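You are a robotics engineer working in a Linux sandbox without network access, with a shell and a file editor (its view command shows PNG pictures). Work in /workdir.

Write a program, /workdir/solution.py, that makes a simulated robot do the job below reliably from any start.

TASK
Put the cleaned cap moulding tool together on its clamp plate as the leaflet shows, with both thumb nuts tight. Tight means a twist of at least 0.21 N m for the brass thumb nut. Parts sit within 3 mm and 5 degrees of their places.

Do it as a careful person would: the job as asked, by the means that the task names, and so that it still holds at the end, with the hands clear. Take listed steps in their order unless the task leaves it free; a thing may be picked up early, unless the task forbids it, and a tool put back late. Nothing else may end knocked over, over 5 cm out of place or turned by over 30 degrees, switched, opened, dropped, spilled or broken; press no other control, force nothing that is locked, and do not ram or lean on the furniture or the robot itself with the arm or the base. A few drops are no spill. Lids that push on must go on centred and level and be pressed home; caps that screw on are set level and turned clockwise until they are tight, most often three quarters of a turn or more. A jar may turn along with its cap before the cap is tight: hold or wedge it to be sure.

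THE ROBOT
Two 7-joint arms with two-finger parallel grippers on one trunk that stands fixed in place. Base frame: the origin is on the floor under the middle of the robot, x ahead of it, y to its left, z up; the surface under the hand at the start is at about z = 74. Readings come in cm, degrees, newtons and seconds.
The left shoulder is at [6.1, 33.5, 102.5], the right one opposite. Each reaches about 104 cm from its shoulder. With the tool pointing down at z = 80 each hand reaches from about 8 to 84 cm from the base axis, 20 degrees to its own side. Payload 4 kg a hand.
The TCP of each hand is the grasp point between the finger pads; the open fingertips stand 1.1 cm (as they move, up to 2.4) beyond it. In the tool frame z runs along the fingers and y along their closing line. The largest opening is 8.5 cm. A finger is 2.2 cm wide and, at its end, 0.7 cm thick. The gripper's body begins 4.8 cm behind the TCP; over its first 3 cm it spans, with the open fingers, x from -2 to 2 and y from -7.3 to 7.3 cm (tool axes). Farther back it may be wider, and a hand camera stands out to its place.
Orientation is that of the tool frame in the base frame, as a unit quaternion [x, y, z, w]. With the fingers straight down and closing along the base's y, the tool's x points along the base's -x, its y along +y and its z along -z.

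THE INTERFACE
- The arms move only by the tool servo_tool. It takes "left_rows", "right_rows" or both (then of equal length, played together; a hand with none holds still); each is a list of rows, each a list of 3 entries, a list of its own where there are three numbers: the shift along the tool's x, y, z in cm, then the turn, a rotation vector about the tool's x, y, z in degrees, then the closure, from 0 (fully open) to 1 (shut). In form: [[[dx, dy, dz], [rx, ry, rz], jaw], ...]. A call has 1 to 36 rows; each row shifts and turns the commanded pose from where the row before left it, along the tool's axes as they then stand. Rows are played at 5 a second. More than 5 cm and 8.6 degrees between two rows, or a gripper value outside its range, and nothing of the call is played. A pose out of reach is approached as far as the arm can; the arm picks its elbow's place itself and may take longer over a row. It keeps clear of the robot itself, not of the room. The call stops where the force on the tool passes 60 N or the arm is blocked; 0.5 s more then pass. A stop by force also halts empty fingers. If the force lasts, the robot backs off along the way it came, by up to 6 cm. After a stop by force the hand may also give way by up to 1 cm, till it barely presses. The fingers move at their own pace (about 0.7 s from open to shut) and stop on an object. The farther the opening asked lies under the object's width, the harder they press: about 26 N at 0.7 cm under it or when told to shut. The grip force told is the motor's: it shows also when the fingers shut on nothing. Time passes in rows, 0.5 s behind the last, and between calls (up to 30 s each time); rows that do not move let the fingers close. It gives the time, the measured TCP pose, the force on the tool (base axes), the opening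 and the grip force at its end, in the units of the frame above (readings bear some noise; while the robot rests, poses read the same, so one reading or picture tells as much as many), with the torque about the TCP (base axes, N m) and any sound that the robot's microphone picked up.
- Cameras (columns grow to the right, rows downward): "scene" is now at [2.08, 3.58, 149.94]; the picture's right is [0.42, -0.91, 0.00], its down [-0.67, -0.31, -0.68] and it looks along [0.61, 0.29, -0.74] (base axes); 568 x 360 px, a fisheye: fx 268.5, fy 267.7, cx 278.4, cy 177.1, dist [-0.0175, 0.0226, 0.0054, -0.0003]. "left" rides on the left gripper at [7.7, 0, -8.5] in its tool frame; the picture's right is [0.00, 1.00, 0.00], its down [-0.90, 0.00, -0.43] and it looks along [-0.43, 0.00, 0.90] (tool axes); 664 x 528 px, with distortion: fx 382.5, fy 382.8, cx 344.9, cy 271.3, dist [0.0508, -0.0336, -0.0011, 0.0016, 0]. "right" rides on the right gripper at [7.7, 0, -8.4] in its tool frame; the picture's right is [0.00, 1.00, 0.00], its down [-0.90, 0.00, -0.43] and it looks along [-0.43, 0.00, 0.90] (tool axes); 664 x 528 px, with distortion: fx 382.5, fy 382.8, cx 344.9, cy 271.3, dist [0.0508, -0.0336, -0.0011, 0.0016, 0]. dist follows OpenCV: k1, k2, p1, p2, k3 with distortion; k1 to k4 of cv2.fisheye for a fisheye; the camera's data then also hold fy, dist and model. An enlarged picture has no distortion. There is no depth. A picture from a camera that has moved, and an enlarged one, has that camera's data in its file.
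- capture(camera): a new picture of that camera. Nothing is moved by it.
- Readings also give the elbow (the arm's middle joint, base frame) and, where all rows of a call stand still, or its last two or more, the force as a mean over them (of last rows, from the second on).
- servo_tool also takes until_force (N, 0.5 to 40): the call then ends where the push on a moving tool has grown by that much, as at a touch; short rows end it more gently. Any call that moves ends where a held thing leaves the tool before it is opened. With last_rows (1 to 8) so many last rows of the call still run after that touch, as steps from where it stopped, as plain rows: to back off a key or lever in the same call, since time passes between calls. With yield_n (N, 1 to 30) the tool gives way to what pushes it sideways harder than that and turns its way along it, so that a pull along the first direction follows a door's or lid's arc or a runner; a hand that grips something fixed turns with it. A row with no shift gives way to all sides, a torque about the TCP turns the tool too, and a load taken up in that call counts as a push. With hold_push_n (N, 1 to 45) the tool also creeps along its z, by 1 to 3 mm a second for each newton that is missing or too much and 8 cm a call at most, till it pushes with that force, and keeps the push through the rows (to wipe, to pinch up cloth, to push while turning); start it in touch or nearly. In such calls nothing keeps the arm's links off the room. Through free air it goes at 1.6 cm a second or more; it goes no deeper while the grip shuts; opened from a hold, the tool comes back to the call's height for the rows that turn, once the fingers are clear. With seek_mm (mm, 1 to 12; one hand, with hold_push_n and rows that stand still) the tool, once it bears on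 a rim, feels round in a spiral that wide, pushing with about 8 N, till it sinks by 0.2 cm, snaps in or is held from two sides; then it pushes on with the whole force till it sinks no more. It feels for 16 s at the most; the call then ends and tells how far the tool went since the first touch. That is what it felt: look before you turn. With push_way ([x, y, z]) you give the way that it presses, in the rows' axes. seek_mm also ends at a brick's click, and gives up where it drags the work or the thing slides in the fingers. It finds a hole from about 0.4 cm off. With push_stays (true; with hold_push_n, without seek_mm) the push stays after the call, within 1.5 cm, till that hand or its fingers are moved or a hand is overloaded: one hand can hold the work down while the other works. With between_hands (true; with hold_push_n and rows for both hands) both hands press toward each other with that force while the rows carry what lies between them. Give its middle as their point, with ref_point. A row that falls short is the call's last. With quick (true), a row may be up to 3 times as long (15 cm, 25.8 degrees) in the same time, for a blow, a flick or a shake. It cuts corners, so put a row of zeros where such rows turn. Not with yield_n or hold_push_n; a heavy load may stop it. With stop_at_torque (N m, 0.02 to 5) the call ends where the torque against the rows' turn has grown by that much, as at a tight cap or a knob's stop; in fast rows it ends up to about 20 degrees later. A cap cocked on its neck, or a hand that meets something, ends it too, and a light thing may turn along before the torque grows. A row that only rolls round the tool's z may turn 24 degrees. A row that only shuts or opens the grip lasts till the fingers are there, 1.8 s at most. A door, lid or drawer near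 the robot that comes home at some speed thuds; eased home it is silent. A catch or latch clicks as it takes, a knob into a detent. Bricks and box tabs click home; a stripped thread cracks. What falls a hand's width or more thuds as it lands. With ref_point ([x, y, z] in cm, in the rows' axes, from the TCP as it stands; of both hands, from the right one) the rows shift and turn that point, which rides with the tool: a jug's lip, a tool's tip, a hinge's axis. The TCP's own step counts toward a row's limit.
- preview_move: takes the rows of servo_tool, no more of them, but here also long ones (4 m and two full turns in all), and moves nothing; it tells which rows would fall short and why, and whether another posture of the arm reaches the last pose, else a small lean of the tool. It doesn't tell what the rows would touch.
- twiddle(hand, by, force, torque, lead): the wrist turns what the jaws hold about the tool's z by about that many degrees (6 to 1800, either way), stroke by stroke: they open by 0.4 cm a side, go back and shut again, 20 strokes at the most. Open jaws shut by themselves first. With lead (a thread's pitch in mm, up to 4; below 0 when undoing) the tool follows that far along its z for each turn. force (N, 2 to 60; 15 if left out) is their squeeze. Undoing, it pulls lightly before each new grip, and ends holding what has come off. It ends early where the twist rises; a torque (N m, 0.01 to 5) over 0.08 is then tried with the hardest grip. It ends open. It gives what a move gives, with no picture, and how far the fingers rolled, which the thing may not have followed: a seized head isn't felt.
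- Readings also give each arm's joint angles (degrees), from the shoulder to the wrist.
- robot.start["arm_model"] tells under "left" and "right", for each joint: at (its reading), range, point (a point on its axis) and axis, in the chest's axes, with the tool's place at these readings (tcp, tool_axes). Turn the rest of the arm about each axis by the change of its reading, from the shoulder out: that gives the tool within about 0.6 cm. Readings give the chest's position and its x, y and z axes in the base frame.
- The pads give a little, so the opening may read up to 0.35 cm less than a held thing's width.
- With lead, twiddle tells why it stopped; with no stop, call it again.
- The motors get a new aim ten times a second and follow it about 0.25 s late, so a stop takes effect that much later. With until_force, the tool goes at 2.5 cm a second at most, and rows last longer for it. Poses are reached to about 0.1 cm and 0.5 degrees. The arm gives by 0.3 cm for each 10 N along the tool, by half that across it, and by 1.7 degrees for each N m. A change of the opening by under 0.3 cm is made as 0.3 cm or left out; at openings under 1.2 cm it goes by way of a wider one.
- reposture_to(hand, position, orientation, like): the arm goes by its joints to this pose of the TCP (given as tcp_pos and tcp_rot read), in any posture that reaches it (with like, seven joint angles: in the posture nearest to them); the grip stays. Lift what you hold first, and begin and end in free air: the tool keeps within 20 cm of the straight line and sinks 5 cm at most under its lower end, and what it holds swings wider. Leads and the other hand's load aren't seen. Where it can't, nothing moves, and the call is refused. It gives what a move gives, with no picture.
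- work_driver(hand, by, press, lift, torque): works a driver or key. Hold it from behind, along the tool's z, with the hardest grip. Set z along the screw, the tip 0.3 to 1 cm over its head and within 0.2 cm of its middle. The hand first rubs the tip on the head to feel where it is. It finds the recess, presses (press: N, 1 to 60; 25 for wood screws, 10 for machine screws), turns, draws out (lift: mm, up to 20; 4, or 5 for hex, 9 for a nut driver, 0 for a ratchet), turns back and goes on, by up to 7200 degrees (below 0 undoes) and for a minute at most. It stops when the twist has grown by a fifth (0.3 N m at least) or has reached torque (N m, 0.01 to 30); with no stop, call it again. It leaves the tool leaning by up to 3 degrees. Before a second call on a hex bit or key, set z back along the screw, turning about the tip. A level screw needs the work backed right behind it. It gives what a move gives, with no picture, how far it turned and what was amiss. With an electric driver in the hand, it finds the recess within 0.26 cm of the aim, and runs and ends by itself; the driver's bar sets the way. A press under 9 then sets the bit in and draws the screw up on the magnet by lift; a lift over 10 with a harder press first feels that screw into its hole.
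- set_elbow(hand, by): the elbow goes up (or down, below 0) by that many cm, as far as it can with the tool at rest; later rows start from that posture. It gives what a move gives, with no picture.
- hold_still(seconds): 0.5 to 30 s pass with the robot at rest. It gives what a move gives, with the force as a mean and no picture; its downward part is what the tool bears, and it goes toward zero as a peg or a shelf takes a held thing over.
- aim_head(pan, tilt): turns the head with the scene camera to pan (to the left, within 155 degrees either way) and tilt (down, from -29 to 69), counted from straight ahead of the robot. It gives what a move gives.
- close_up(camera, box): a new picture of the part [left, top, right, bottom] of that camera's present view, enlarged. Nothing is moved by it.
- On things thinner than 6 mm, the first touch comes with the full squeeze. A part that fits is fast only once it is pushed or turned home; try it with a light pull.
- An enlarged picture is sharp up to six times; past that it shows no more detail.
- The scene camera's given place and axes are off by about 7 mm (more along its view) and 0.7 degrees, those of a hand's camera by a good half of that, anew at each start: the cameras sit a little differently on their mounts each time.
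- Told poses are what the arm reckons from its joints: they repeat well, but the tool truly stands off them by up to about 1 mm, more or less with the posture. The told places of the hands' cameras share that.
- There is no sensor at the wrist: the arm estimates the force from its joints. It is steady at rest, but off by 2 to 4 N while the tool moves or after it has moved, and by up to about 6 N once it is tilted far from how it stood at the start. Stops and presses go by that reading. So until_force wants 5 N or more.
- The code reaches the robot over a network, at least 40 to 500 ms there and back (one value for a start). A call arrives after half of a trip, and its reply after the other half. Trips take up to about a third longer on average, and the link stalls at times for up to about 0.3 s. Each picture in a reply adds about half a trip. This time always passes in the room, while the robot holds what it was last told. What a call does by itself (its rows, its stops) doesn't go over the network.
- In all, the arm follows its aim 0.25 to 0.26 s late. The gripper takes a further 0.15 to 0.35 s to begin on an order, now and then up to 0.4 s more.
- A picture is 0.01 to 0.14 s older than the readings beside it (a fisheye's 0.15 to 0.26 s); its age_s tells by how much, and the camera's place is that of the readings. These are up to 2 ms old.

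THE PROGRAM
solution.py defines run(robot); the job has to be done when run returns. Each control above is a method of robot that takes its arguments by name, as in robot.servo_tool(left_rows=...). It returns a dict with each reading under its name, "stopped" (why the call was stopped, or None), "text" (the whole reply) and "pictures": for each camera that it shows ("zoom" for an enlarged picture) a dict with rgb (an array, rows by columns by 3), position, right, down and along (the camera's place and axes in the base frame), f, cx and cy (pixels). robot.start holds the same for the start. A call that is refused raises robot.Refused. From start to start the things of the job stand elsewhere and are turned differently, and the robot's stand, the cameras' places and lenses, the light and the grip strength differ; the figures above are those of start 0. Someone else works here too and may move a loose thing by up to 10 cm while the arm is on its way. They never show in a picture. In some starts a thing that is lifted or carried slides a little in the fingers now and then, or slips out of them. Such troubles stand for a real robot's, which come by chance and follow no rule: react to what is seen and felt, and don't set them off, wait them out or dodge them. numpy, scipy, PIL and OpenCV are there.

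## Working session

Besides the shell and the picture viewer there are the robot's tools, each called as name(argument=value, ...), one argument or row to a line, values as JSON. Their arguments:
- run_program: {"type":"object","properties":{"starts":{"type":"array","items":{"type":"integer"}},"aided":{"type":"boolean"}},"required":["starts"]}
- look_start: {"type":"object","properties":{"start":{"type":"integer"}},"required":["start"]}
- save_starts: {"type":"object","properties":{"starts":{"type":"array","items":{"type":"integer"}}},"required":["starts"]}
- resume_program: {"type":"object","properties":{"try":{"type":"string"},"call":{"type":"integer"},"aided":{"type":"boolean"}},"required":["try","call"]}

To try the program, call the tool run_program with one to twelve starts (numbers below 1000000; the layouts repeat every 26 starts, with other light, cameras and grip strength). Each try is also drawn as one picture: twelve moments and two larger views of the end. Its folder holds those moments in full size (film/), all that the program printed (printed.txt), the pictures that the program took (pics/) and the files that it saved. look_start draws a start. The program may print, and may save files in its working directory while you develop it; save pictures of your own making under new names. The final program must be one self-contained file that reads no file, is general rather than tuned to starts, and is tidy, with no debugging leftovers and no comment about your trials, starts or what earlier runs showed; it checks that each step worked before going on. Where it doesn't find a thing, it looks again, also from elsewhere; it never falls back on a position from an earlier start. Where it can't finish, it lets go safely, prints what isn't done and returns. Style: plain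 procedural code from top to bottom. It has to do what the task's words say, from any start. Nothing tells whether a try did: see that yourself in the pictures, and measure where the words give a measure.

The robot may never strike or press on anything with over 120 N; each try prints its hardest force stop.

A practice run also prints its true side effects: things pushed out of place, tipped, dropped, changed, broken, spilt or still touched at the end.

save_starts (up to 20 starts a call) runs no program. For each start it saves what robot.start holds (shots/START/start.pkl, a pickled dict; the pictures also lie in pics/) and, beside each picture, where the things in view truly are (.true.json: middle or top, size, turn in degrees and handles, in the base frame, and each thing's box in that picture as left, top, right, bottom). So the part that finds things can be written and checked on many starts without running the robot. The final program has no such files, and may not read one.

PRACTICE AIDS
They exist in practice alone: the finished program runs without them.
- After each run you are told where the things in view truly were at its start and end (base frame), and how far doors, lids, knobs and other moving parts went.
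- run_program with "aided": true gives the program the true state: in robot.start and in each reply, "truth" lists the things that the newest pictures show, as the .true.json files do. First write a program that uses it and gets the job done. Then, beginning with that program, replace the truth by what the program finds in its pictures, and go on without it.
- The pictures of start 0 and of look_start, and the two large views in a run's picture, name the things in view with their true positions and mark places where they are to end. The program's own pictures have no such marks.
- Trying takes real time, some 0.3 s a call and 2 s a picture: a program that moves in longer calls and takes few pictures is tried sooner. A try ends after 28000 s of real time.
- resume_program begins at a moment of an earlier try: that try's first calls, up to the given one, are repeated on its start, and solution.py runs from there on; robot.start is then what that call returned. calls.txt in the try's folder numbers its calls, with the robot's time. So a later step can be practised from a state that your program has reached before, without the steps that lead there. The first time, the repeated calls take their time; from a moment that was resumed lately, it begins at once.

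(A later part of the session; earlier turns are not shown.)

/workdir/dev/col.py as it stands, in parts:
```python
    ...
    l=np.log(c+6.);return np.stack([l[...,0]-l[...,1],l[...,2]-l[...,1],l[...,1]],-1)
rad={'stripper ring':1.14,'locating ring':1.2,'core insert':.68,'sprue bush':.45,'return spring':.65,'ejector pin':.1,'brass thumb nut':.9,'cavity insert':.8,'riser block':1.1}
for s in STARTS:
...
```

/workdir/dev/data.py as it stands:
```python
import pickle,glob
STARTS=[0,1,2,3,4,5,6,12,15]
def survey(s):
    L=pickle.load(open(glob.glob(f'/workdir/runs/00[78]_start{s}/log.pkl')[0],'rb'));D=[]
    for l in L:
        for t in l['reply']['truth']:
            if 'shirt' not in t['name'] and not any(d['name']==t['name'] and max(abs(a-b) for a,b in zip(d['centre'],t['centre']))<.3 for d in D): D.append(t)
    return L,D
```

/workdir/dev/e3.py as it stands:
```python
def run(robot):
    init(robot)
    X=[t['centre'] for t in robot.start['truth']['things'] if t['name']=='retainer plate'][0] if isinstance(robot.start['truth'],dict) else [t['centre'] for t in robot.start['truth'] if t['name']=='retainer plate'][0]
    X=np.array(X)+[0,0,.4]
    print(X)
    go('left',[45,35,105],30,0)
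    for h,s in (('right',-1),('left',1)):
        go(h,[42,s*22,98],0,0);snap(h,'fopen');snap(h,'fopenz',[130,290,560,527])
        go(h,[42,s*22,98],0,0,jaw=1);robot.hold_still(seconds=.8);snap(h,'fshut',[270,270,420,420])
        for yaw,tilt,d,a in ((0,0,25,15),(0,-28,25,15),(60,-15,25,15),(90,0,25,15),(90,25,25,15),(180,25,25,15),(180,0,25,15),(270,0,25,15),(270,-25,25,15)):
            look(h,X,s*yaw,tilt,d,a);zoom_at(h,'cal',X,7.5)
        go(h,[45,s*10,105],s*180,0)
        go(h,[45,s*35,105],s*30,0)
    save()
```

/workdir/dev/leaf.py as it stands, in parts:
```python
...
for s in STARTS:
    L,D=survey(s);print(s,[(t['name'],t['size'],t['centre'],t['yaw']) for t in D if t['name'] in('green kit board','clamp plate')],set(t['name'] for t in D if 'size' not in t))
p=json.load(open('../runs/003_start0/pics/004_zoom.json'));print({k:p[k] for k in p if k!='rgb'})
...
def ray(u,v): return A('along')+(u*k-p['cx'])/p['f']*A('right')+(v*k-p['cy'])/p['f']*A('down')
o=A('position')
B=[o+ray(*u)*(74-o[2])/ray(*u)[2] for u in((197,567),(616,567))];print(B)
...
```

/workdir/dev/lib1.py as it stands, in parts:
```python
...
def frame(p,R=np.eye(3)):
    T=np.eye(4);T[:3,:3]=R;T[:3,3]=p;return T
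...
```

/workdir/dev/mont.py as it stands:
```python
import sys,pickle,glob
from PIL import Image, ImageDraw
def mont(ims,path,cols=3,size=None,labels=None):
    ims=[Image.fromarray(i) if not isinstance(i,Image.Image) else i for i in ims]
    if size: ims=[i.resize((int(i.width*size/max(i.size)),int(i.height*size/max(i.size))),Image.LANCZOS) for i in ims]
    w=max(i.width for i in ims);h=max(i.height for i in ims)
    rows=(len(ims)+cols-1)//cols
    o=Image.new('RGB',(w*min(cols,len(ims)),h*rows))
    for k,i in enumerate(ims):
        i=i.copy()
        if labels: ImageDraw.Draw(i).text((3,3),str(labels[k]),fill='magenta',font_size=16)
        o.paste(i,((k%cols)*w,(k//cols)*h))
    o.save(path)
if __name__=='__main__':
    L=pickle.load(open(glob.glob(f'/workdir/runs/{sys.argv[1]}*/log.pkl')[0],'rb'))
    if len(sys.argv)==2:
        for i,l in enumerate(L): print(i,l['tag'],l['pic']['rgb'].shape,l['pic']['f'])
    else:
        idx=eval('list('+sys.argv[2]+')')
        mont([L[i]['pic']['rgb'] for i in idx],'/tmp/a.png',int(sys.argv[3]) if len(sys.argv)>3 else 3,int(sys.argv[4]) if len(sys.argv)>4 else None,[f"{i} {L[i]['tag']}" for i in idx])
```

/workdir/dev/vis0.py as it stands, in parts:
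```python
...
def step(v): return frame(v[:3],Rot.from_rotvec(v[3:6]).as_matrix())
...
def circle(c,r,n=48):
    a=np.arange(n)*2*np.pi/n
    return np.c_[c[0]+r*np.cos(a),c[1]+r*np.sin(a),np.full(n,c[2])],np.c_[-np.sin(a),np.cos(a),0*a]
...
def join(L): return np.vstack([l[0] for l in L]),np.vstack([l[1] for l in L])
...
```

```bash
mkdir -p /workdir/src; cd /workdir/src; cat > a_model.py <<'EOF'
"""Assemble the cap moulding tool on its clamp plate, in the leaflet's order.

The hand cameras survey the bench and are calibrated on the plates and on the
fingertips. Each part is then measured where it lies, again in the fingers, and
against its seat, before it is lowered under a force guard and checked.
Lengths are in cm and angles in degrees. A pose is a 4 x 4 matrix; a part's own
frame has its origin in the middle of its underside and z pointing up.
"""
from types import SimpleNamespace as Record

import cv2
import numpy as np
from scipy.spatial.transform import Rotation

# ---------------------------------------------------------------- the parts


def solid(tint, size=None, tiers=(), holes=(), bevel=0.0, grip=None, two_way=False):
    """A block (size) or a turned part (tiers of radius, foot, top), less its holes.

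    A hole is x, y, radius, foot, top. The grip is the band (foot, top) that the
    fingers take. A two-way part may be fitted either way up.
    """
    if size:
        half, height = np.array(size[:2]) / 2, size[2]
    else:
        half, height = np.full(2, max(tier[0] for tier in tiers)), tiers[-1][2]
    return Record(tint=tint, size=size, tiers=tiers, holes=holes, bevel=bevel, grip=grip,
                  two_way=two_way, half=half, height=height,
                  radius=float(np.hypot(np.hypot(*half) if size else half[0], height / 2)))


def pair(x, y, radius, foot, top):
    return [(x, y, radius, foot, top), (-x, -y, radius, foot, top)]


SHAPES = {
    "mat": solid("mat", (74, 31, 1.2)),
    "leaflet": solid("steel", (43, 0.6, 30)),
    "clamp plate": solid("steel", (23.9, 7.5, 1.2)),
    "pillar": solid("steel", tiers=[(0.6, 0, 7.2), (0.39, 7.55, 9.5)], bevel=0.08),
    "guide pin": solid("steel", tiers=[(0.4, 0, 4.0)], bevel=0.18),
    "dowel": solid("steel", tiers=[(0.3, 0, 1.0)], bevel=0.15),
    "pin holder": solid("mat", tiers=[(1.3, 0, 1.2)], holes=[(0, 0, 0.88, 0, 1.2)]),
    "bush holder": solid("mat", tiers=[(1.0, 0, 1.2)], holes=[(0, 0, 0.59, 0, 1.2)]),
    "riser block": solid("blue", (3, 5.6, 4), grip=(2.0, 4), two_way=True,
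                         holes=[(0, 0, 0.63, 0, 4)] + pair(0, 1.9, 0.33, 0, 4)),
    "ejector plate": solid("black", (14.4, 5, 1), grip=(0, 1),
                           holes=pair(6, 0, 0.43, 0, 1) + pair(3.6, 0, 0.84, 0.6, 1)),
    "ejector pin": solid("steel", tiers=[(0.8, 0, 0.4), (0.4, 0.4, 6.5)], bevel=0.18,
                         grip=(3.8, 6.5)),
    "retainer plate": solid("red", (14.4, 5, 0.8), grip=(0, 0.8), two_way=True,
                            holes=pair(6, 0, 0.425, 0, 0.8) + pair(3.6, 0, 0.445, 0, 0.8)),
    "return spring": solid("green", tiers=[(0.77, 0, 2.1)], holes=[(0, 0, 0.5, 0, 2.1)],
                           grip=(0.6, 2.1), two_way=True),
    "core plate": solid("steel", (21, 5.6, 1.6), grip=(0, 1.6),
                        holes=pair(9, 0, 0.62, 0, 1.6) + pair(3.6, 0, 1.33, 0.9, 1.6)
                        + pair(3.6, 0, 0.44, 0, 0.9)),
    "core insert": solid("steel", tiers=[(1.3, 0, 0.7), (0.9, 0.7, 2.1)], bevel=0.14,
                         holes=[(0, 0, 0.43, 0, 2.1)], grip=(0.75, 2.1)),
    "stripper ring": solid("copper", tiers=[(1.35, 0, 0.9)], holes=[(0, 0, 0.935, 0, 0.9)],
                           bevel=0.08, grip=(0, 0.9), two_way=True),
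    "cavity plate": solid("brass", (21, 5.6, 2), grip=(0, 2),
                          holes=pair(9, 0, 0.62, 0, 2) + pair(3.6, 0, 1.43, 0, 2)
                          + [(0, 0, 0.52, 0, 2)]),
    "sprue bush": solid("steel", tiers=[(0.5, 0, 1.8), (0.8, 1.8, 3.3)], bevel=0.135,
                        holes=[(0, 0, 0.21, 0, 3.3)], grip=(1.8, 3.3)),
    "cavity insert": solid("black", tiers=[(1.39, 0, 1.08), (1.7, 1.08, 2.04)], bevel=0.08,
                           holes=[(0, 0, 0.95, 0, 0.7)], grip=(1.08, 2.04)),
    "locating ring": solid("blue", tiers=[(1.6, 0, 1.05)], holes=[(0, 0, 0.836, 0, 1.05)],
                           bevel=0.06, grip=(0, 1.05), two_way=True),
    "thumb nut": solid("brass", tiers=[(0.8, 0, 0.48), (1.48, 0.48, 1.52)], bevel=0.08,
                       holes=[(0, 0, 0.43, 0, 1.52)], grip=(0.48, 1.52)),
}

# What stands on the clamp plate from the start: name and place in the plate's frame.
POSTS = ([("pillar", (x, 0, 1.2)) for x in (-9, 9)]
         + [("guide pin", (x, 0, 1.2)) for x in (-6, 6)]
         + [("dowel", (x, y, 1.2)) for x in (-9, 9) for y in (-1.9, 1.9)])

# The leaflet: part, its seats along the clamp plate, the height of its underside
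# there, and the height at which it first meets what guides it.
STEPS = [
    ("riser block", (-9, 9), 1.2, 10.7),
    ("ejector plate", (0,), 1.2, 5.2),
    ("ejector pin", (-3.6, 3.6), 1.8, 2.2),
    ("retainer plate", (0,), 2.2, 8.3),
    ("return spring", (-6, 6), 3.0, 5.2),
    ("core plate", (0,), 5.2, 10.7),
    ("core insert", (-3.6, 3.6), 6.1, 8.3),
    ("stripper ring", (-3.6, 3.6), 6.8, 8.2),
    ("cavity plate", (0,), 6.8, 10.7),
    ("sprue bush", (0,), 7.0, 8.8),
    ("cavity insert", (-3.6, 3.6), 7.72, 8.8),
    ("locating ring", (0,), 8.8, 10.3),
    ("thumb nut", (-9, 9), 8.8, 10.7),
]

# Colours as log(red / green), log(blue / green) and log(green), each less the mat's.
TINTS = {
    "mat": (0, 0, 0), "wood": (0.37, -0.2, 0), "steel": (0.2, 0.12, 0.05),
    "black": (0.21, 0.14, -0.95), "blue": (-0.15, 0.59, -0.4), "red": (1.08, 0.02, -0.6),
    "copper": (0.66, -0.39, -0.6), "brass": (0.4, -0.56, -0.1), "green": (-0.5, -0.37, -0.5),
}
LABEL = {tint: number for number, tint in enumerate(TINTS)}
UNSEEN = len(TINTS)

# ----------------------------------------------------------------- geometry

UP = np.array([0.0, 0.0, 1.0])


def pose(position=(0, 0, 0), turn=(0, 0, 0)):
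    """The pose with this position and this rotation vector."""
    matrix = np.eye(4)
    matrix[:3, :3] = Rotation.from_rotvec(turn, degrees=True).as_matrix()
    matrix[:3, 3] = position
    return matrix


def spin(angle):
    return pose(turn=(0, 0, angle))


def inverse(matrix):
    return np.linalg.inv(matrix)


def carry(matrix, points):
    return np.asarray(points, float) @ matrix[:3, :3].T + matrix[:3, 3]


def turn_of(matrix):
    return Rotation.from_matrix(matrix[:3, :3]).as_rotvec(degrees=True)


def lean_of(matrix):
    """The angle between a pose's z and the vertical."""
    return float(np.degrees(np.arccos(np.clip(matrix[2, 2], -1, 1))))


def shifted(matrix, shift):
    return pose(shift) @ matrix


def thing(name, at, shape=None):
    return Record(name=name, at=at, shape=shape or SHAPES[name])


def middle(item):
    return carry(item.at, (0, 0, item.shape.height / 2))


def moved(items, change):
    return [thing(item.name, change @ item.at, item.shape) for item in items]


def prism(side, z, foot, top):
    """Signed distance to an upright prism, from the signed distance to its side."""
    end = np.maximum(foot - z, z - top)
    return np.minimum(np.maximum(side, end), 0) + np.hypot(np.maximum(side, 0), np.maximum(end, 0))


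def distance(item, points):
    """Signed distance from points to a thing's surface."""
    shape = item.shape
    x, y, z = ((points - item.at[:3, 3]) @ item.at[:3, :3]).astype(np.float32).T
    if shape.size:
        side = prism(np.abs(x) - shape.half[0], y, -shape.half[1], shape.half[1])
        gap = prism(side, z, 0, shape.height)
    else:
        radius = np.hypot(x, y)
        tiers = [prism(radius - r, z, foot, top) for r, foot, top in shape.tiers]
        bevel = (radius - shape.tiers[-1][0] + z - shape.height + shape.bevel) * 0.707
        gap = np.min(tiers[:-1] + [np.maximum(tiers[-1], bevel)], axis=0)
    for hole_x, hole_y, r, foot, top in shape.holes:
        foot, top = (foot if foot > 0 else -9), (top if top < shape.height else top + 9)
        wall = np.hypot(x - hole_x, y - hole_y) - r
        gap = np.maximum(gap, -np.maximum(wall, np.maximum(foot - z - 0.03, z - top - 0.03)))
    return gap


def distances(items, points, limit):
    """For each point, the distance to the nearest of the things, up to the limit."""
    nearest = np.full(len(points), float(limit))
    low, high = points.min(0), points.max(0)
    for item in items:
        centre, reach = middle(item), item.shape.radius + limit
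        if np.all(centre + reach > low) and np.all(centre - reach < high):
            near = np.flatnonzero(((points - centre) ** 2).sum(1) < reach ** 2)
            nearest[near] = np.minimum(nearest[near], distance(item, points[near]))
    return nearest


def ring(x, y, z, radius, spacing):
    count = int(np.clip(2 * np.pi * radius / spacing, 12, 64))
    angle = np.arange(count) * 2 * np.pi / count
    cos, sin = np.cos(angle), np.sin(angle)
    return np.c_[x + radius * cos, y + radius * sin, z + 0 * cos], np.c_[-sin, cos, 0 * cos]


def line(start, end, spacing):
    start, way = np.array(start, float), np.subtract(end, start)
    length = np.linalg.norm(way)
    count = int(np.clip(length / spacing, 1, 60))
    along = (np.arange(count)[:, None] + 0.5) / count
    return start + along * way, np.tile(way / length, (count, 1))


def joined(curves):
    return np.vstack([curve[0] for curve in curves]), np.vstack([curve[1] for curve in curves])


def edges(item, eye, spacing, fine=True):
    """Points and tangents along a thing's edges, and along its contour as seen from the eye."""
    shape, curves = item.shape, []
    eye = carry(inverse(item.at), eye)
    if shape.size:
        corners = np.array([(-1, -1), (1, -1), (1, 1), (-1, 1)]) * shape.half
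        for a, b in zip(corners, np.roll(corners, 1, 0)):
            curves += [line((*a, z), (*b, z), spacing) for z in (0, shape.height)]
            curves.append(line((*a, 0), (*a, shape.height), spacing))
    for r, foot, top in shape.tiers:
        bevel = shape.bevel if top == shape.height else 0
        rims = [(r, top - bevel), (r - bevel, top)]
        if not (bevel and fine):
            rims = [np.mean(rims, axis=0)]
        curves += [ring(0, 0, z, radius, spacing) for radius, z in [(r, foot)] + rims]
        if np.hypot(*eye[:2]) > r:
            for side in (-1, 1):
                angle = np.arctan2(eye[1], eye[0]) + side * np.arccos(r / np.hypot(*eye[:2]))
                x, y = r * np.cos(angle), r * np.sin(angle)
                curves.append(line((x, y, foot), (x, y, top - bevel), spacing))
    for x, y, r, foot, top in shape.holes:
        curves += [ring(x, y, z, r, spacing) for z in (foot, top)]
    points, tangents = joined(curves)
    return carry(item.at, points), tangents @ item.at[:3, :3].T


def hull(item):
    """Points spread over the outside of a thing."""
    points = edges(item, carry(item.at, (0, 0, 50)), 0.5, fine=False)[0]
    axis = carry(item.at, np.linspace(0, item.shape.height, 7)[:, None] * UP)
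    return np.vstack([points, axis])


def resting(item, level):
    """The thing's pose, raised or lowered so that its lowest point is at that level."""
    return shifted(item.at, UP * (level - hull(item)[:, 2].min()))


# ----------------------------------------------------------------- the hand

CAMERA = np.array([7.7, 0, -8.5])
PAD_HALF, PAD_THICK, PAD_CORNER = 1.1, 0.65, 0.5


def tip_depth(gap):
    """How far the fingertips stand beyond the TCP at this opening."""
    return np.sqrt(5.71 ** 2 - (gap / 2 - 0.49) ** 2) - 3.18


def hand_blocks(gap):
    """The hand as blocks in the tool frame, fingers first; each is x, y and z from and to."""
    tip, pad = tip_depth(gap), gap / 2
    finger = [(-PAD_HALF, PAD_HALF, pad, pad + 0.7, tip - 3.75, tip),
              (-0.8, 0.8, pad + 0.7, pad + 1.45, tip - 3.75, tip - 0.55),
              (-1.4, 1.4, pad + 0.3, pad + 3.1, tip - 5.2, tip - 3.7),
              (-1.75, 1.75, min(pad, 1.5), pad + 3.3, tip - 6.6, tip - 4.5),
              (-1.75, 1.75, 1.5, max(pad + 3.3, 6.3), -8.6, tip - 6.2)]
    mirrored = [(x0, x1, -y1, -y0, z0, z1) for x0, x1, y0, y1, z0, z1 in finger]
    body = [(-1.9, 1.9, -3.7, 3.7, -9, -4.8), (-3.7, 3.7, -3.7, 3.7, -15, -8.9),
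            (3.7, 9.9, -1.4, 1.4, -11, -7.7), (-5.5, -3.7, -1.8, 1.8, -11.8, -7.9),
            (0, 8, -4.5, 4.5, -15, -12.4), (-4.7, 4.7, -4.7, 4.7, -30, -15)]
    return [block for both in zip(finger, mirrored) for block in both] + body


def hand_points(gap):
    """Points spread over the hand in the tool frame, closest on the fingers."""
    points = []
    for number, block in enumerate(hand_blocks(gap)):
        spacing = 0.45 if number < 4 else 0.8 if number < 10 else 1.4
        spans = list(zip(block[::2], block[1::2]))
        axes = [np.linspace(a, b, int(np.ceil((b - a) / spacing)) + 1) for a, b in spans]
        grid = np.stack(np.meshgrid(*axes), -1).reshape(-1, 3)
        points.append(grid[((grid == block[::2]) | (grid == block[1::2])).any(1)])
    return np.vstack(points)


def finger_things(tool, gap):
    """The fingers as things, for what they hide from the hand's camera."""
    return [thing("finger", tool @ pose(((x0 + x1) / 2, (y0 + y1) / 2, z0)),
                  solid("black", (x1 - x0 + 0.06, y1 - y0 + 0.06, z1 - z0 + 0.03)))
            for x0, x1, y0, y1, z0, z1 in hand_blocks(gap)[:8]]


def fingertip_edges(gap):
    """The contour of both fingertips in the tool frame, as the hand's camera sees it."""
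    tip, curves = tip_depth(gap), []
    flat, bend = PAD_HALF - PAD_CORNER, tip - PAD_CORNER
    arc = np.radians(np.linspace(10, 80, 7))
    crest_x, crest_z = flat + 0.68 * PAD_CORNER, bend + 0.73 * PAD_CORNER
    for side in (-1, 1):
        inner, outer = side * gap / 2, side * (gap / 2 + PAD_THICK)
        curves += [line((-PAD_HALF, inner, bend), (-PAD_HALF, inner, tip - 3), 0.2),
                   line((flat, inner, tip), (-flat, inner, tip), 0.15),
                   line((crest_x, inner, crest_z), (crest_x, outer, crest_z), 0.07),
                   (np.c_[-flat - PAD_CORNER * np.cos(arc), inner + 0 * arc,
                          bend + PAD_CORNER * np.sin(arc)],
                    np.c_[np.sin(arc), 0 * arc, np.cos(arc)])]
    return joined(curves)


EOF
cat > b_vision.py <<'EOF'
# ----------------------------------------------------------------- pictures


def make_view(picture, hand, tool, gap):
    """Undistort a picture of a hand's camera and prepare its edges."""
    rgb, f = picture["rgb"], picture["f"]
    centre = np.array([picture["cx"], picture["cy"]])
    if "dist" in picture:
        lens = np.array([[f, 0, centre[0]], [0, picture["fy"], centre[1]], [0, 0, 1]])
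        ideal = np.array([[f, 0, centre[0]], [0, f, centre[1]], [0, 0, 1]])
        maps = cv2.initUndistortRectifyMap(lens, np.array(picture["dist"], float), None, ideal,
                                           rgb.shape[1::-1], cv2.CV_32FC1)
        rgb = cv2.remap(rgb, *maps, cv2.INTER_LINEAR, borderMode=cv2.BORDER_REPLICATE)
    axes = np.array([picture["right"], picture["down"], picture["along"]]).T
    told = pose(picture["position"], Rotation.from_matrix(axes).as_rotvec(degrees=True))
    soft = cv2.GaussianBlur(np.sqrt(rgb.astype(np.float32) / 255), (0, 0), 0.9)
    dx, dy = (cv2.Sobel(soft, cv2.CV_32F, *order, scale=0.125) for order in ((1, 0), (0, 1)))
    power = (dx * dx + dy * dy).sum(2)
    faint = 3 * np.sqrt(np.median(power[:300:3, ::3])) + 0.002
    # Edge directions as doubled angles, so that dark-to-light and light-to-dark agree.
    field = np.dstack([(dx * dx - dy * dy).sum(2), 2 * (dx * dy).sum(2)])
    field /= (power + faint ** 2)[..., None]
    return Record(hand=hand, tool=tool, gap=gap, told=told, f=f, centre=centre, rgb=rgb,
                  soft=soft, field=field.astype(np.float32), faint=faint, labels=None)


def camera_of(view):
    return view.told @ view.hand.mount


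def project(view, points):
    local = carry(inverse(camera_of(view)), points)
    return view.centre + view.f * local[..., :2] / np.maximum(local[..., 2:], 0.5)


def scale_at(view, point):
    """Pixels for each cm at that point."""
    return view.f / np.linalg.norm(point - camera_of(view)[:3, 3])


def in_frame(view, pixels, margin=4):
    return np.all((pixels > margin) & (pixels < np.array(view.rgb.shape[1::-1]) - 1 - margin), -1)


def sample(image, pixels):
    pixels = pixels.astype(np.float32)
    return cv2.remap(image, pixels[..., 0], pixels[..., 1], cv2.INTER_LINEAR)


def tints_of(rgb):
    red, green, blue = np.moveaxis(np.log(rgb.astype(np.float32) + 6), -1, 0)
    return np.stack([red - green, blue - green, green], -1)


def mat_tint(views):
    """The colour of the green mat in these views, which serves as the white balance."""
    tints = np.vstack([tints_of(view.rgb[:300:4, ::4]).reshape(-1, 3) for view in views])
    return np.median(tints[(tints[:, 0] < -0.04) & (tints[:, 1] < 0.04) & (tints[:, 2] > 4)], 0)


def labels_of(view):
    """The nearest tint for each pixel; the hand's own fingers count as unseen."""
    if view.labels is None:
        tints = tints_of(view.soft ** 2 * 255) - view.hand.white
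        weights = np.float32([1, 1, 0.15])
        errors = [(((tints - np.float32(tint)) * weights) ** 2).sum(2) for tint in TINTS.values()]
        view.labels = np.argmin(errors, axis=0).astype(np.uint8)
        for block in hand_blocks(view.gap)[:8] + [(-2, 2, -7.5, 7.5, -6, -4.3)]:
            spans = [(a - 0.2, b + 0.2) for a, b in zip(block[::2], block[1::2])]
            corners = np.stack(np.meshgrid(*spans), -1).reshape(-1, 3)
            pixels = project(view, carry(view.tool, corners)).astype(np.int32)
            cv2.fillConvexPoly(view.labels, cv2.convexHull(pixels), UNSEEN)
    return view.labels


def label_at(view, points):
    pixels = project(view, points)
    inside = in_frame(view, pixels)
    x, y = np.where(inside[..., None], np.round(pixels), 0).astype(int).T
    return np.where(inside, labels_of(view)[y, x].T, UNSEEN)


# ------------------------------------------------- fitting models to pictures


def seen_edges(view, items, blockers):
    """The edge points and tangents of the things, less those that are hidden in this view."""
    eye = camera_of(view)[:3, 3]
    scale = scale_at(view, middle(items[0]))
    spacing = max(0.1, 4 / scale, items[0].shape.radius / 30)
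    points, tangents = joined([edges(item, eye, spacing, item.shape.bevel * scale > 4)
                               for item in items])
    keep = in_frame(view, project(view, points))
    points, tangents = points[keep], tangents[keep]
    if not len(points):
        return points, tangents
    rays = eye - points
    rays /= np.linalg.norm(rays, axis=1)[:, None]
    steps = np.geomspace(0.06, 12, 40)
    probes = (points[:, None] + rays[:, None] * steps[:, None]).reshape(-1, 3)
    hidden = (distances(items + blockers, probes, 0.1) < -0.012).reshape(len(points), -1).any(1)
    return points[~hidden], tangents[~hidden]


def normals_of(view, points, tangents):
    pixels = project(view, points)
    along = project(view, points + 0.01 * tangents) - pixels
    along /= np.linalg.norm(along, axis=1)[:, None] + 1e-9
    return pixels, along[:, ::-1] * (-1, 1)


def pixel_slopes(view, points):
    """How the pixel of each point changes as the point moves: points by 2 by 3."""
    camera = camera_of(view)
    local = carry(inverse(camera), points)
    across = camera[:3, :2].T[None] - (local[:, :2] / local[:, 2:])[..., None] * camera[:3, 2]
    return across * (view.f / local[:, 2])[:, None, None]


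def edge_scores(view, points, tangents, shifts):
    """For each shift of the points, the sum of their agreement with the picture's edges."""
    pixels, normals = normals_of(view, points, tangents)
    doubled = np.c_[normals[:, 0] ** 2 - normals[:, 1] ** 2, 2 * normals[:, 0] * normals[:, 1]]
    tried = pixels + (shifts @ pixel_slopes(view, points).reshape(-1, 3).T).reshape(len(shifts), -1, 2)
    return sample(view.field, tried).reshape(len(shifts), -1) @ doubled.astype(np.float32).ravel()


def edge_offsets(view, points, tangents, reach):
    """For each point, the offset in pixels to the picture's nearest clear edge across it.

    Also gives how that offset changes as the point moves, and whether an edge was found.
    """
    pixels, normals = normals_of(view, points, tangents)
    steps = np.arange(-reach - 2, reach + 3)
    across = pixels[:, None] + normals[:, None] * steps[:, None]
    along = (normals[:, ::-1] * (1, -1))[:, None]
    profile = sum(sample(view.soft, across + step * along) for step in (-1.2, 0, 1.2)) / 3
    slope = np.linalg.norm(profile[:, 2:] - profile[:, :-2], axis=2) / 2
    before, here, after = slope[:, :-2], slope[:, 1:-1], slope[:, 2:]
    nearness = np.exp(-2 * (steps[2:-2] / reach) ** 2)
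    merit = np.where((here >= before) & (here > after), here / (here + 2 * view.faint) * nearness, 0)
    best = np.arange(len(points)), merit.argmax(1)
    bend = np.minimum(before[best] - 2 * here[best] + after[best], -1e-6)
    offsets = steps[2:-2][best[1]] + 0.5 * (before[best] - after[best]) / bend
    found = (merit[best] > 0) & (here[best] > 0.7 * view.faint) & in_frame(view, pixels, reach + 3)
    slopes = np.einsum("ni,nij->nj", normals, pixel_slopes(view, points))
    return np.where(found, offsets, 0), slopes, found


def edge_terms(view, points, tangents, reach):
    """Offsets and slopes of edge_offsets, weighted for a robust least-squares step."""
    offsets, slopes, found = edge_offsets(view, points, tangents, reach)
    noise = 0.3 + 0.006 * scale_at(view, points.mean(0))
    weights = found / (1 + (offsets / max(noise, reach / 4)) ** 2) * min(1, 40 / len(points))
    weights = np.sqrt(weights) / noise
    return offsets * weights, slopes * weights[:, None]


def twist_slopes(slopes, points, centre):
    """Slopes for a shift and for a turn in degrees about the centre."""
    return np.c_[slopes, np.radians(np.cross(points - centre, slopes))]


def twist(values, centre):
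    return pose(centre + values[:3], values[3:]) @ pose(-centre)


def quality(views, curves, change):
    """The mean agreement of the curves, moved by that change, with the pictures' edges."""
    total = sum(edge_scores(view, carry(change, points), tangents @ change[:3, :3].T, np.zeros((1, 3)))[0]
                for view, (points, tangents) in zip(views, curves) if len(points))
    return float(total / (10 + sum(len(points) for points, _ in curves)))


def blockers_in(view, blockers):
    return list(blockers) + finger_things(view.tool, view.gap)


def refine(views, items, slack, blockers=(), reach=0.1):
    """Fit a rigid group of things to the pictures' edges; gives its change of pose and the quality.

    The slack is how far it may plausibly move: along and about x, y and z of the base frame.
    """
    centre, values = middle(items[0]), np.zeros(6)
    stiffness = np.diag(1 / np.array(slack, float) ** 2)
    curves = [seen_edges(view, items, blockers_in(view, blockers)) for view in views]
    for narrowing in (1, 1, 0.7, 0.5, 0.4, 0.3, 0.3):
        change = twist(values, centre)
        matrix, vector = stiffness.copy(), -stiffness @ values
        for view, (points, tangents) in zip(views, curves):
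            if len(points) > 5:
                points = carry(change, points)
                pixels = max(2, round(reach * narrowing * scale_at(view, centre)))
                offsets, slopes = edge_terms(view, points, tangents @ change[:3, :3].T, pixels)
                slopes = twist_slopes(slopes, points, centre + values[:3])
                matrix += slopes.T @ slopes
                vector += slopes.T @ offsets
        values += np.linalg.solve(matrix, vector)
    change = twist(values, centre)
    return change, quality(views, curves, change)


def grid(spans, step):
    """Shifts on a grid that reaches so far along x, y and z."""
    axes = [np.arange(-int(span / step), int(span / step) + 1) * step for span in spans]
    return np.stack(np.meshgrid(*axes), -1).reshape(-1, 3)


def best_shift(views, items, shifts, blockers=()):
    """The shift at which the things agree best with the pictures, and that agreement."""
    scores, count = np.zeros(len(shifts)), 10
    for view in views:
        points, tangents = seen_edges(view, items, list(blockers))
        if view.labels is not None and len(points):
            keep = label_at(view, points) != UNSEEN
            points, tangents = points[keep], tangents[keep]
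        if len(points):
            stride = 1 + len(points) // 300
            scores += stride * edge_scores(view, points[::stride], tangents[::stride], shifts)
            count += len(points)
    return shifts[scores.argmax()], scores.max() / count


EOF
cat > c_survey.py <<'EOF'
# --------------------------------------------------- finding things on the bench

MAP_CORNER, MAP_CELL, MAP_SIZE = np.array([28.0, -68.0]), 0.25, (280, 544)


def map_point(cell):
    return MAP_CORNER + MAP_CELL * np.asarray(cell)


def tint_map(views, tint, level):
    """From above, on a plane at that level: the share of the views that show the tint there."""
    shown, seen = np.zeros((2, *MAP_SIZE[::-1]), np.float32)
    corners = np.float32([(0, 0), (40, 0), (40, 40), (0, 40)])
    for view in views:
        patch = np.float32(corners + (camera_of(view)[:2, 3] - MAP_CORNER) / MAP_CELL - 20)
        pixels = project(view, np.c_[map_point(patch), np.full(4, level)])
        labels = cv2.warpPerspective(labels_of(view), cv2.getPerspectiveTransform(patch, np.float32(pixels)),
                                     MAP_SIZE, flags=cv2.INTER_NEAREST | cv2.WARP_INVERSE_MAP,
                                     borderValue=UNSEEN)
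        shown += labels == LABEL[tint]
        seen += labels != UNSEEN
    return shown / (seen + 0.2)


def patches(views, shape, level, count):
    """The places and headings where a patch of the shape's colour and size stands out most."""
    share = tint_map(views, shape.tint, level)
    half = shape.half if shape.size else np.full(2, 0.85 * shape.tiers[-1][0])
    inner = np.maximum(2 * np.round(half / MAP_CELL - 0.5) + 1, 3).astype(int)
    outer = inner + 6
    side = int(np.hypot(*MAP_SIZE))
    best, heading = np.full(share.shape, -1, np.float32), np.zeros(share.shape)
    for angle in np.arange(0, 180, min(5, 40 / half.max())) if shape.size else [0]:
        turn = cv2.getRotationMatrix2D(tuple(np.array(MAP_SIZE) / 2), float(angle), 1)
        turn[:, 2] += (side - np.array(MAP_SIZE)) // 2
        turned = cv2.warpAffine(share, turn, (side, side))
        within, around = (cv2.boxFilter(turned, -1, tuple(size.tolist()), normalize=False)
                          for size in (inner, outer))
        merit = within / inner.prod() - 0.7 * (around - within) / (outer.prod() - inner.prod())
        merit = cv2.warpAffine(merit, turn, MAP_SIZE, flags=cv2.INTER_LINEAR | cv2.WARP_INVERSE_MAP)
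        heading[merit > best] = angle
        best = np.maximum(best, merit)
    found = []
    while len(found) < count and best.max() > 0.08:
        row, column = np.unravel_index(best.argmax(), best.shape)
        found.append(pose((*map_point((column, row)), level), (0, 0, heading[row, column])))
        cv2.circle(best, (int(column), int(row)), int(max(6, half.max() / MAP_CELL)), -1, -1)
    return found


def views_of(views, item, count=4):
    """The views that show most of a thing, nearest first."""
    points = hull(item)
    shares = [np.mean(label_at(view, points) != UNSEEN) for view in views]
    ranked = sorted(zip(shares, views), key=lambda both: -both[0] * scale_at(both[1], middle(item)))
    return [view for share, view in ranked[:count] if share > 0.4]


def tint_share(views, item):
    """How much of the thing's upper surface shows its own colour."""
    radius = item.shape.radius
    points = carry(item.at, grid((*item.shape.half, item.shape.height / 2), radius / 9)
                   + UP * item.shape.height / 2)
    points = points[distance(item, points) < -0.03]
    points = points[points[:, 2] >= np.percentile(points[:, 2], 70)]
    labels = np.concatenate([label_at(view, points) for view in views])
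    return np.sum(labels == LABEL[item.shape.tint]) / (1 + np.sum(labels != UNSEEN))


EOF
cat > ../dev/tv.py <<'EOF'
"""offline harness for vision"""
import sys,time,pickle
sys.path.insert(0,'/workdir/dev')
src=''.join(open(f'/workdir/src/{n}.py').read() for n in ('a_model','b_vision','c_survey'))
exec(compile(src,'sol','exec'))
from data import *
from mont import mont
np.set_printoptions(suppress=True,precision=2,linewidth=170)
NAME={'brass thumb nut':'thumb nut'}
def tcp(r,h): return pose(r[h+'_tcp_pos'],Rotation.from_quat(r[h+'_tcp_rot']).as_rotvec(degrees=True))
def load(s):
    L,D=survey(s)
    hands={h:Record(name=h,mount=np.eye(4),white=None) for h in('left','right')}
    views=[make_view(l['pic'],hands[l['hand']],tcp(l['last'],l['hand']),l['last'][l['hand']+'_finger_gap']) for l in L]
    for t in D: t['name']=NAME.get(t['name'],t['name'])
    return hands,views,D
def draw(v,items,blockers=(),s=1,fingers=True):
    im=cv2.resize(v.rgb,None,fx=s,fy=s,interpolation=cv2.INTER_CUBIC)
    for it in items:
        P,_=seen_edges(v,[it],[b for b in list(items)+list(blockers) if b is not it]+(finger_things(v.tool,v.gap) if fingers else []))
        for u in project(v,P): cv2.circle(im,tuple(np.round(((u+.5)*s-.5)*16).astype(int).tolist()),12,(255,0,255),-1,cv2.LINE_AA,4)
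    return im
PAL=np.uint8([(90,160,110),(200,160,110),(255,255,255),(30,30,30),(0,0,255),(255,0,0),(200,90,0),(255,255,0),(0,255,0),(128,0,128)])
EOF
cd ../dev; cat > t1.py <<'EOF'
from tv import *
ims=[]
for s in(6,3):
    t=time.time();hands,views,D=load(s)
    for h in hands.values(): h.white=mat_tint([v for v in views if v.hand is h])
    ims+=[PAL[labels_of(views[i])] for i in(2,5,13)];print(time.time()-t,[v.faint for v in views[:3]])
mont(ims,'/tmp/a.png',3)
EOF
OMP_NUM_THREADS=1 python3 t1.py
```

```text
1.0317049026489258 [np.float32(0.014561191), np.float32(0.013449246), np.float32(0.014138741)]
0.9663059711456299 [np.float32(0.014707044), np.float32(0.013395443), np.float32(0.012987547)]
```

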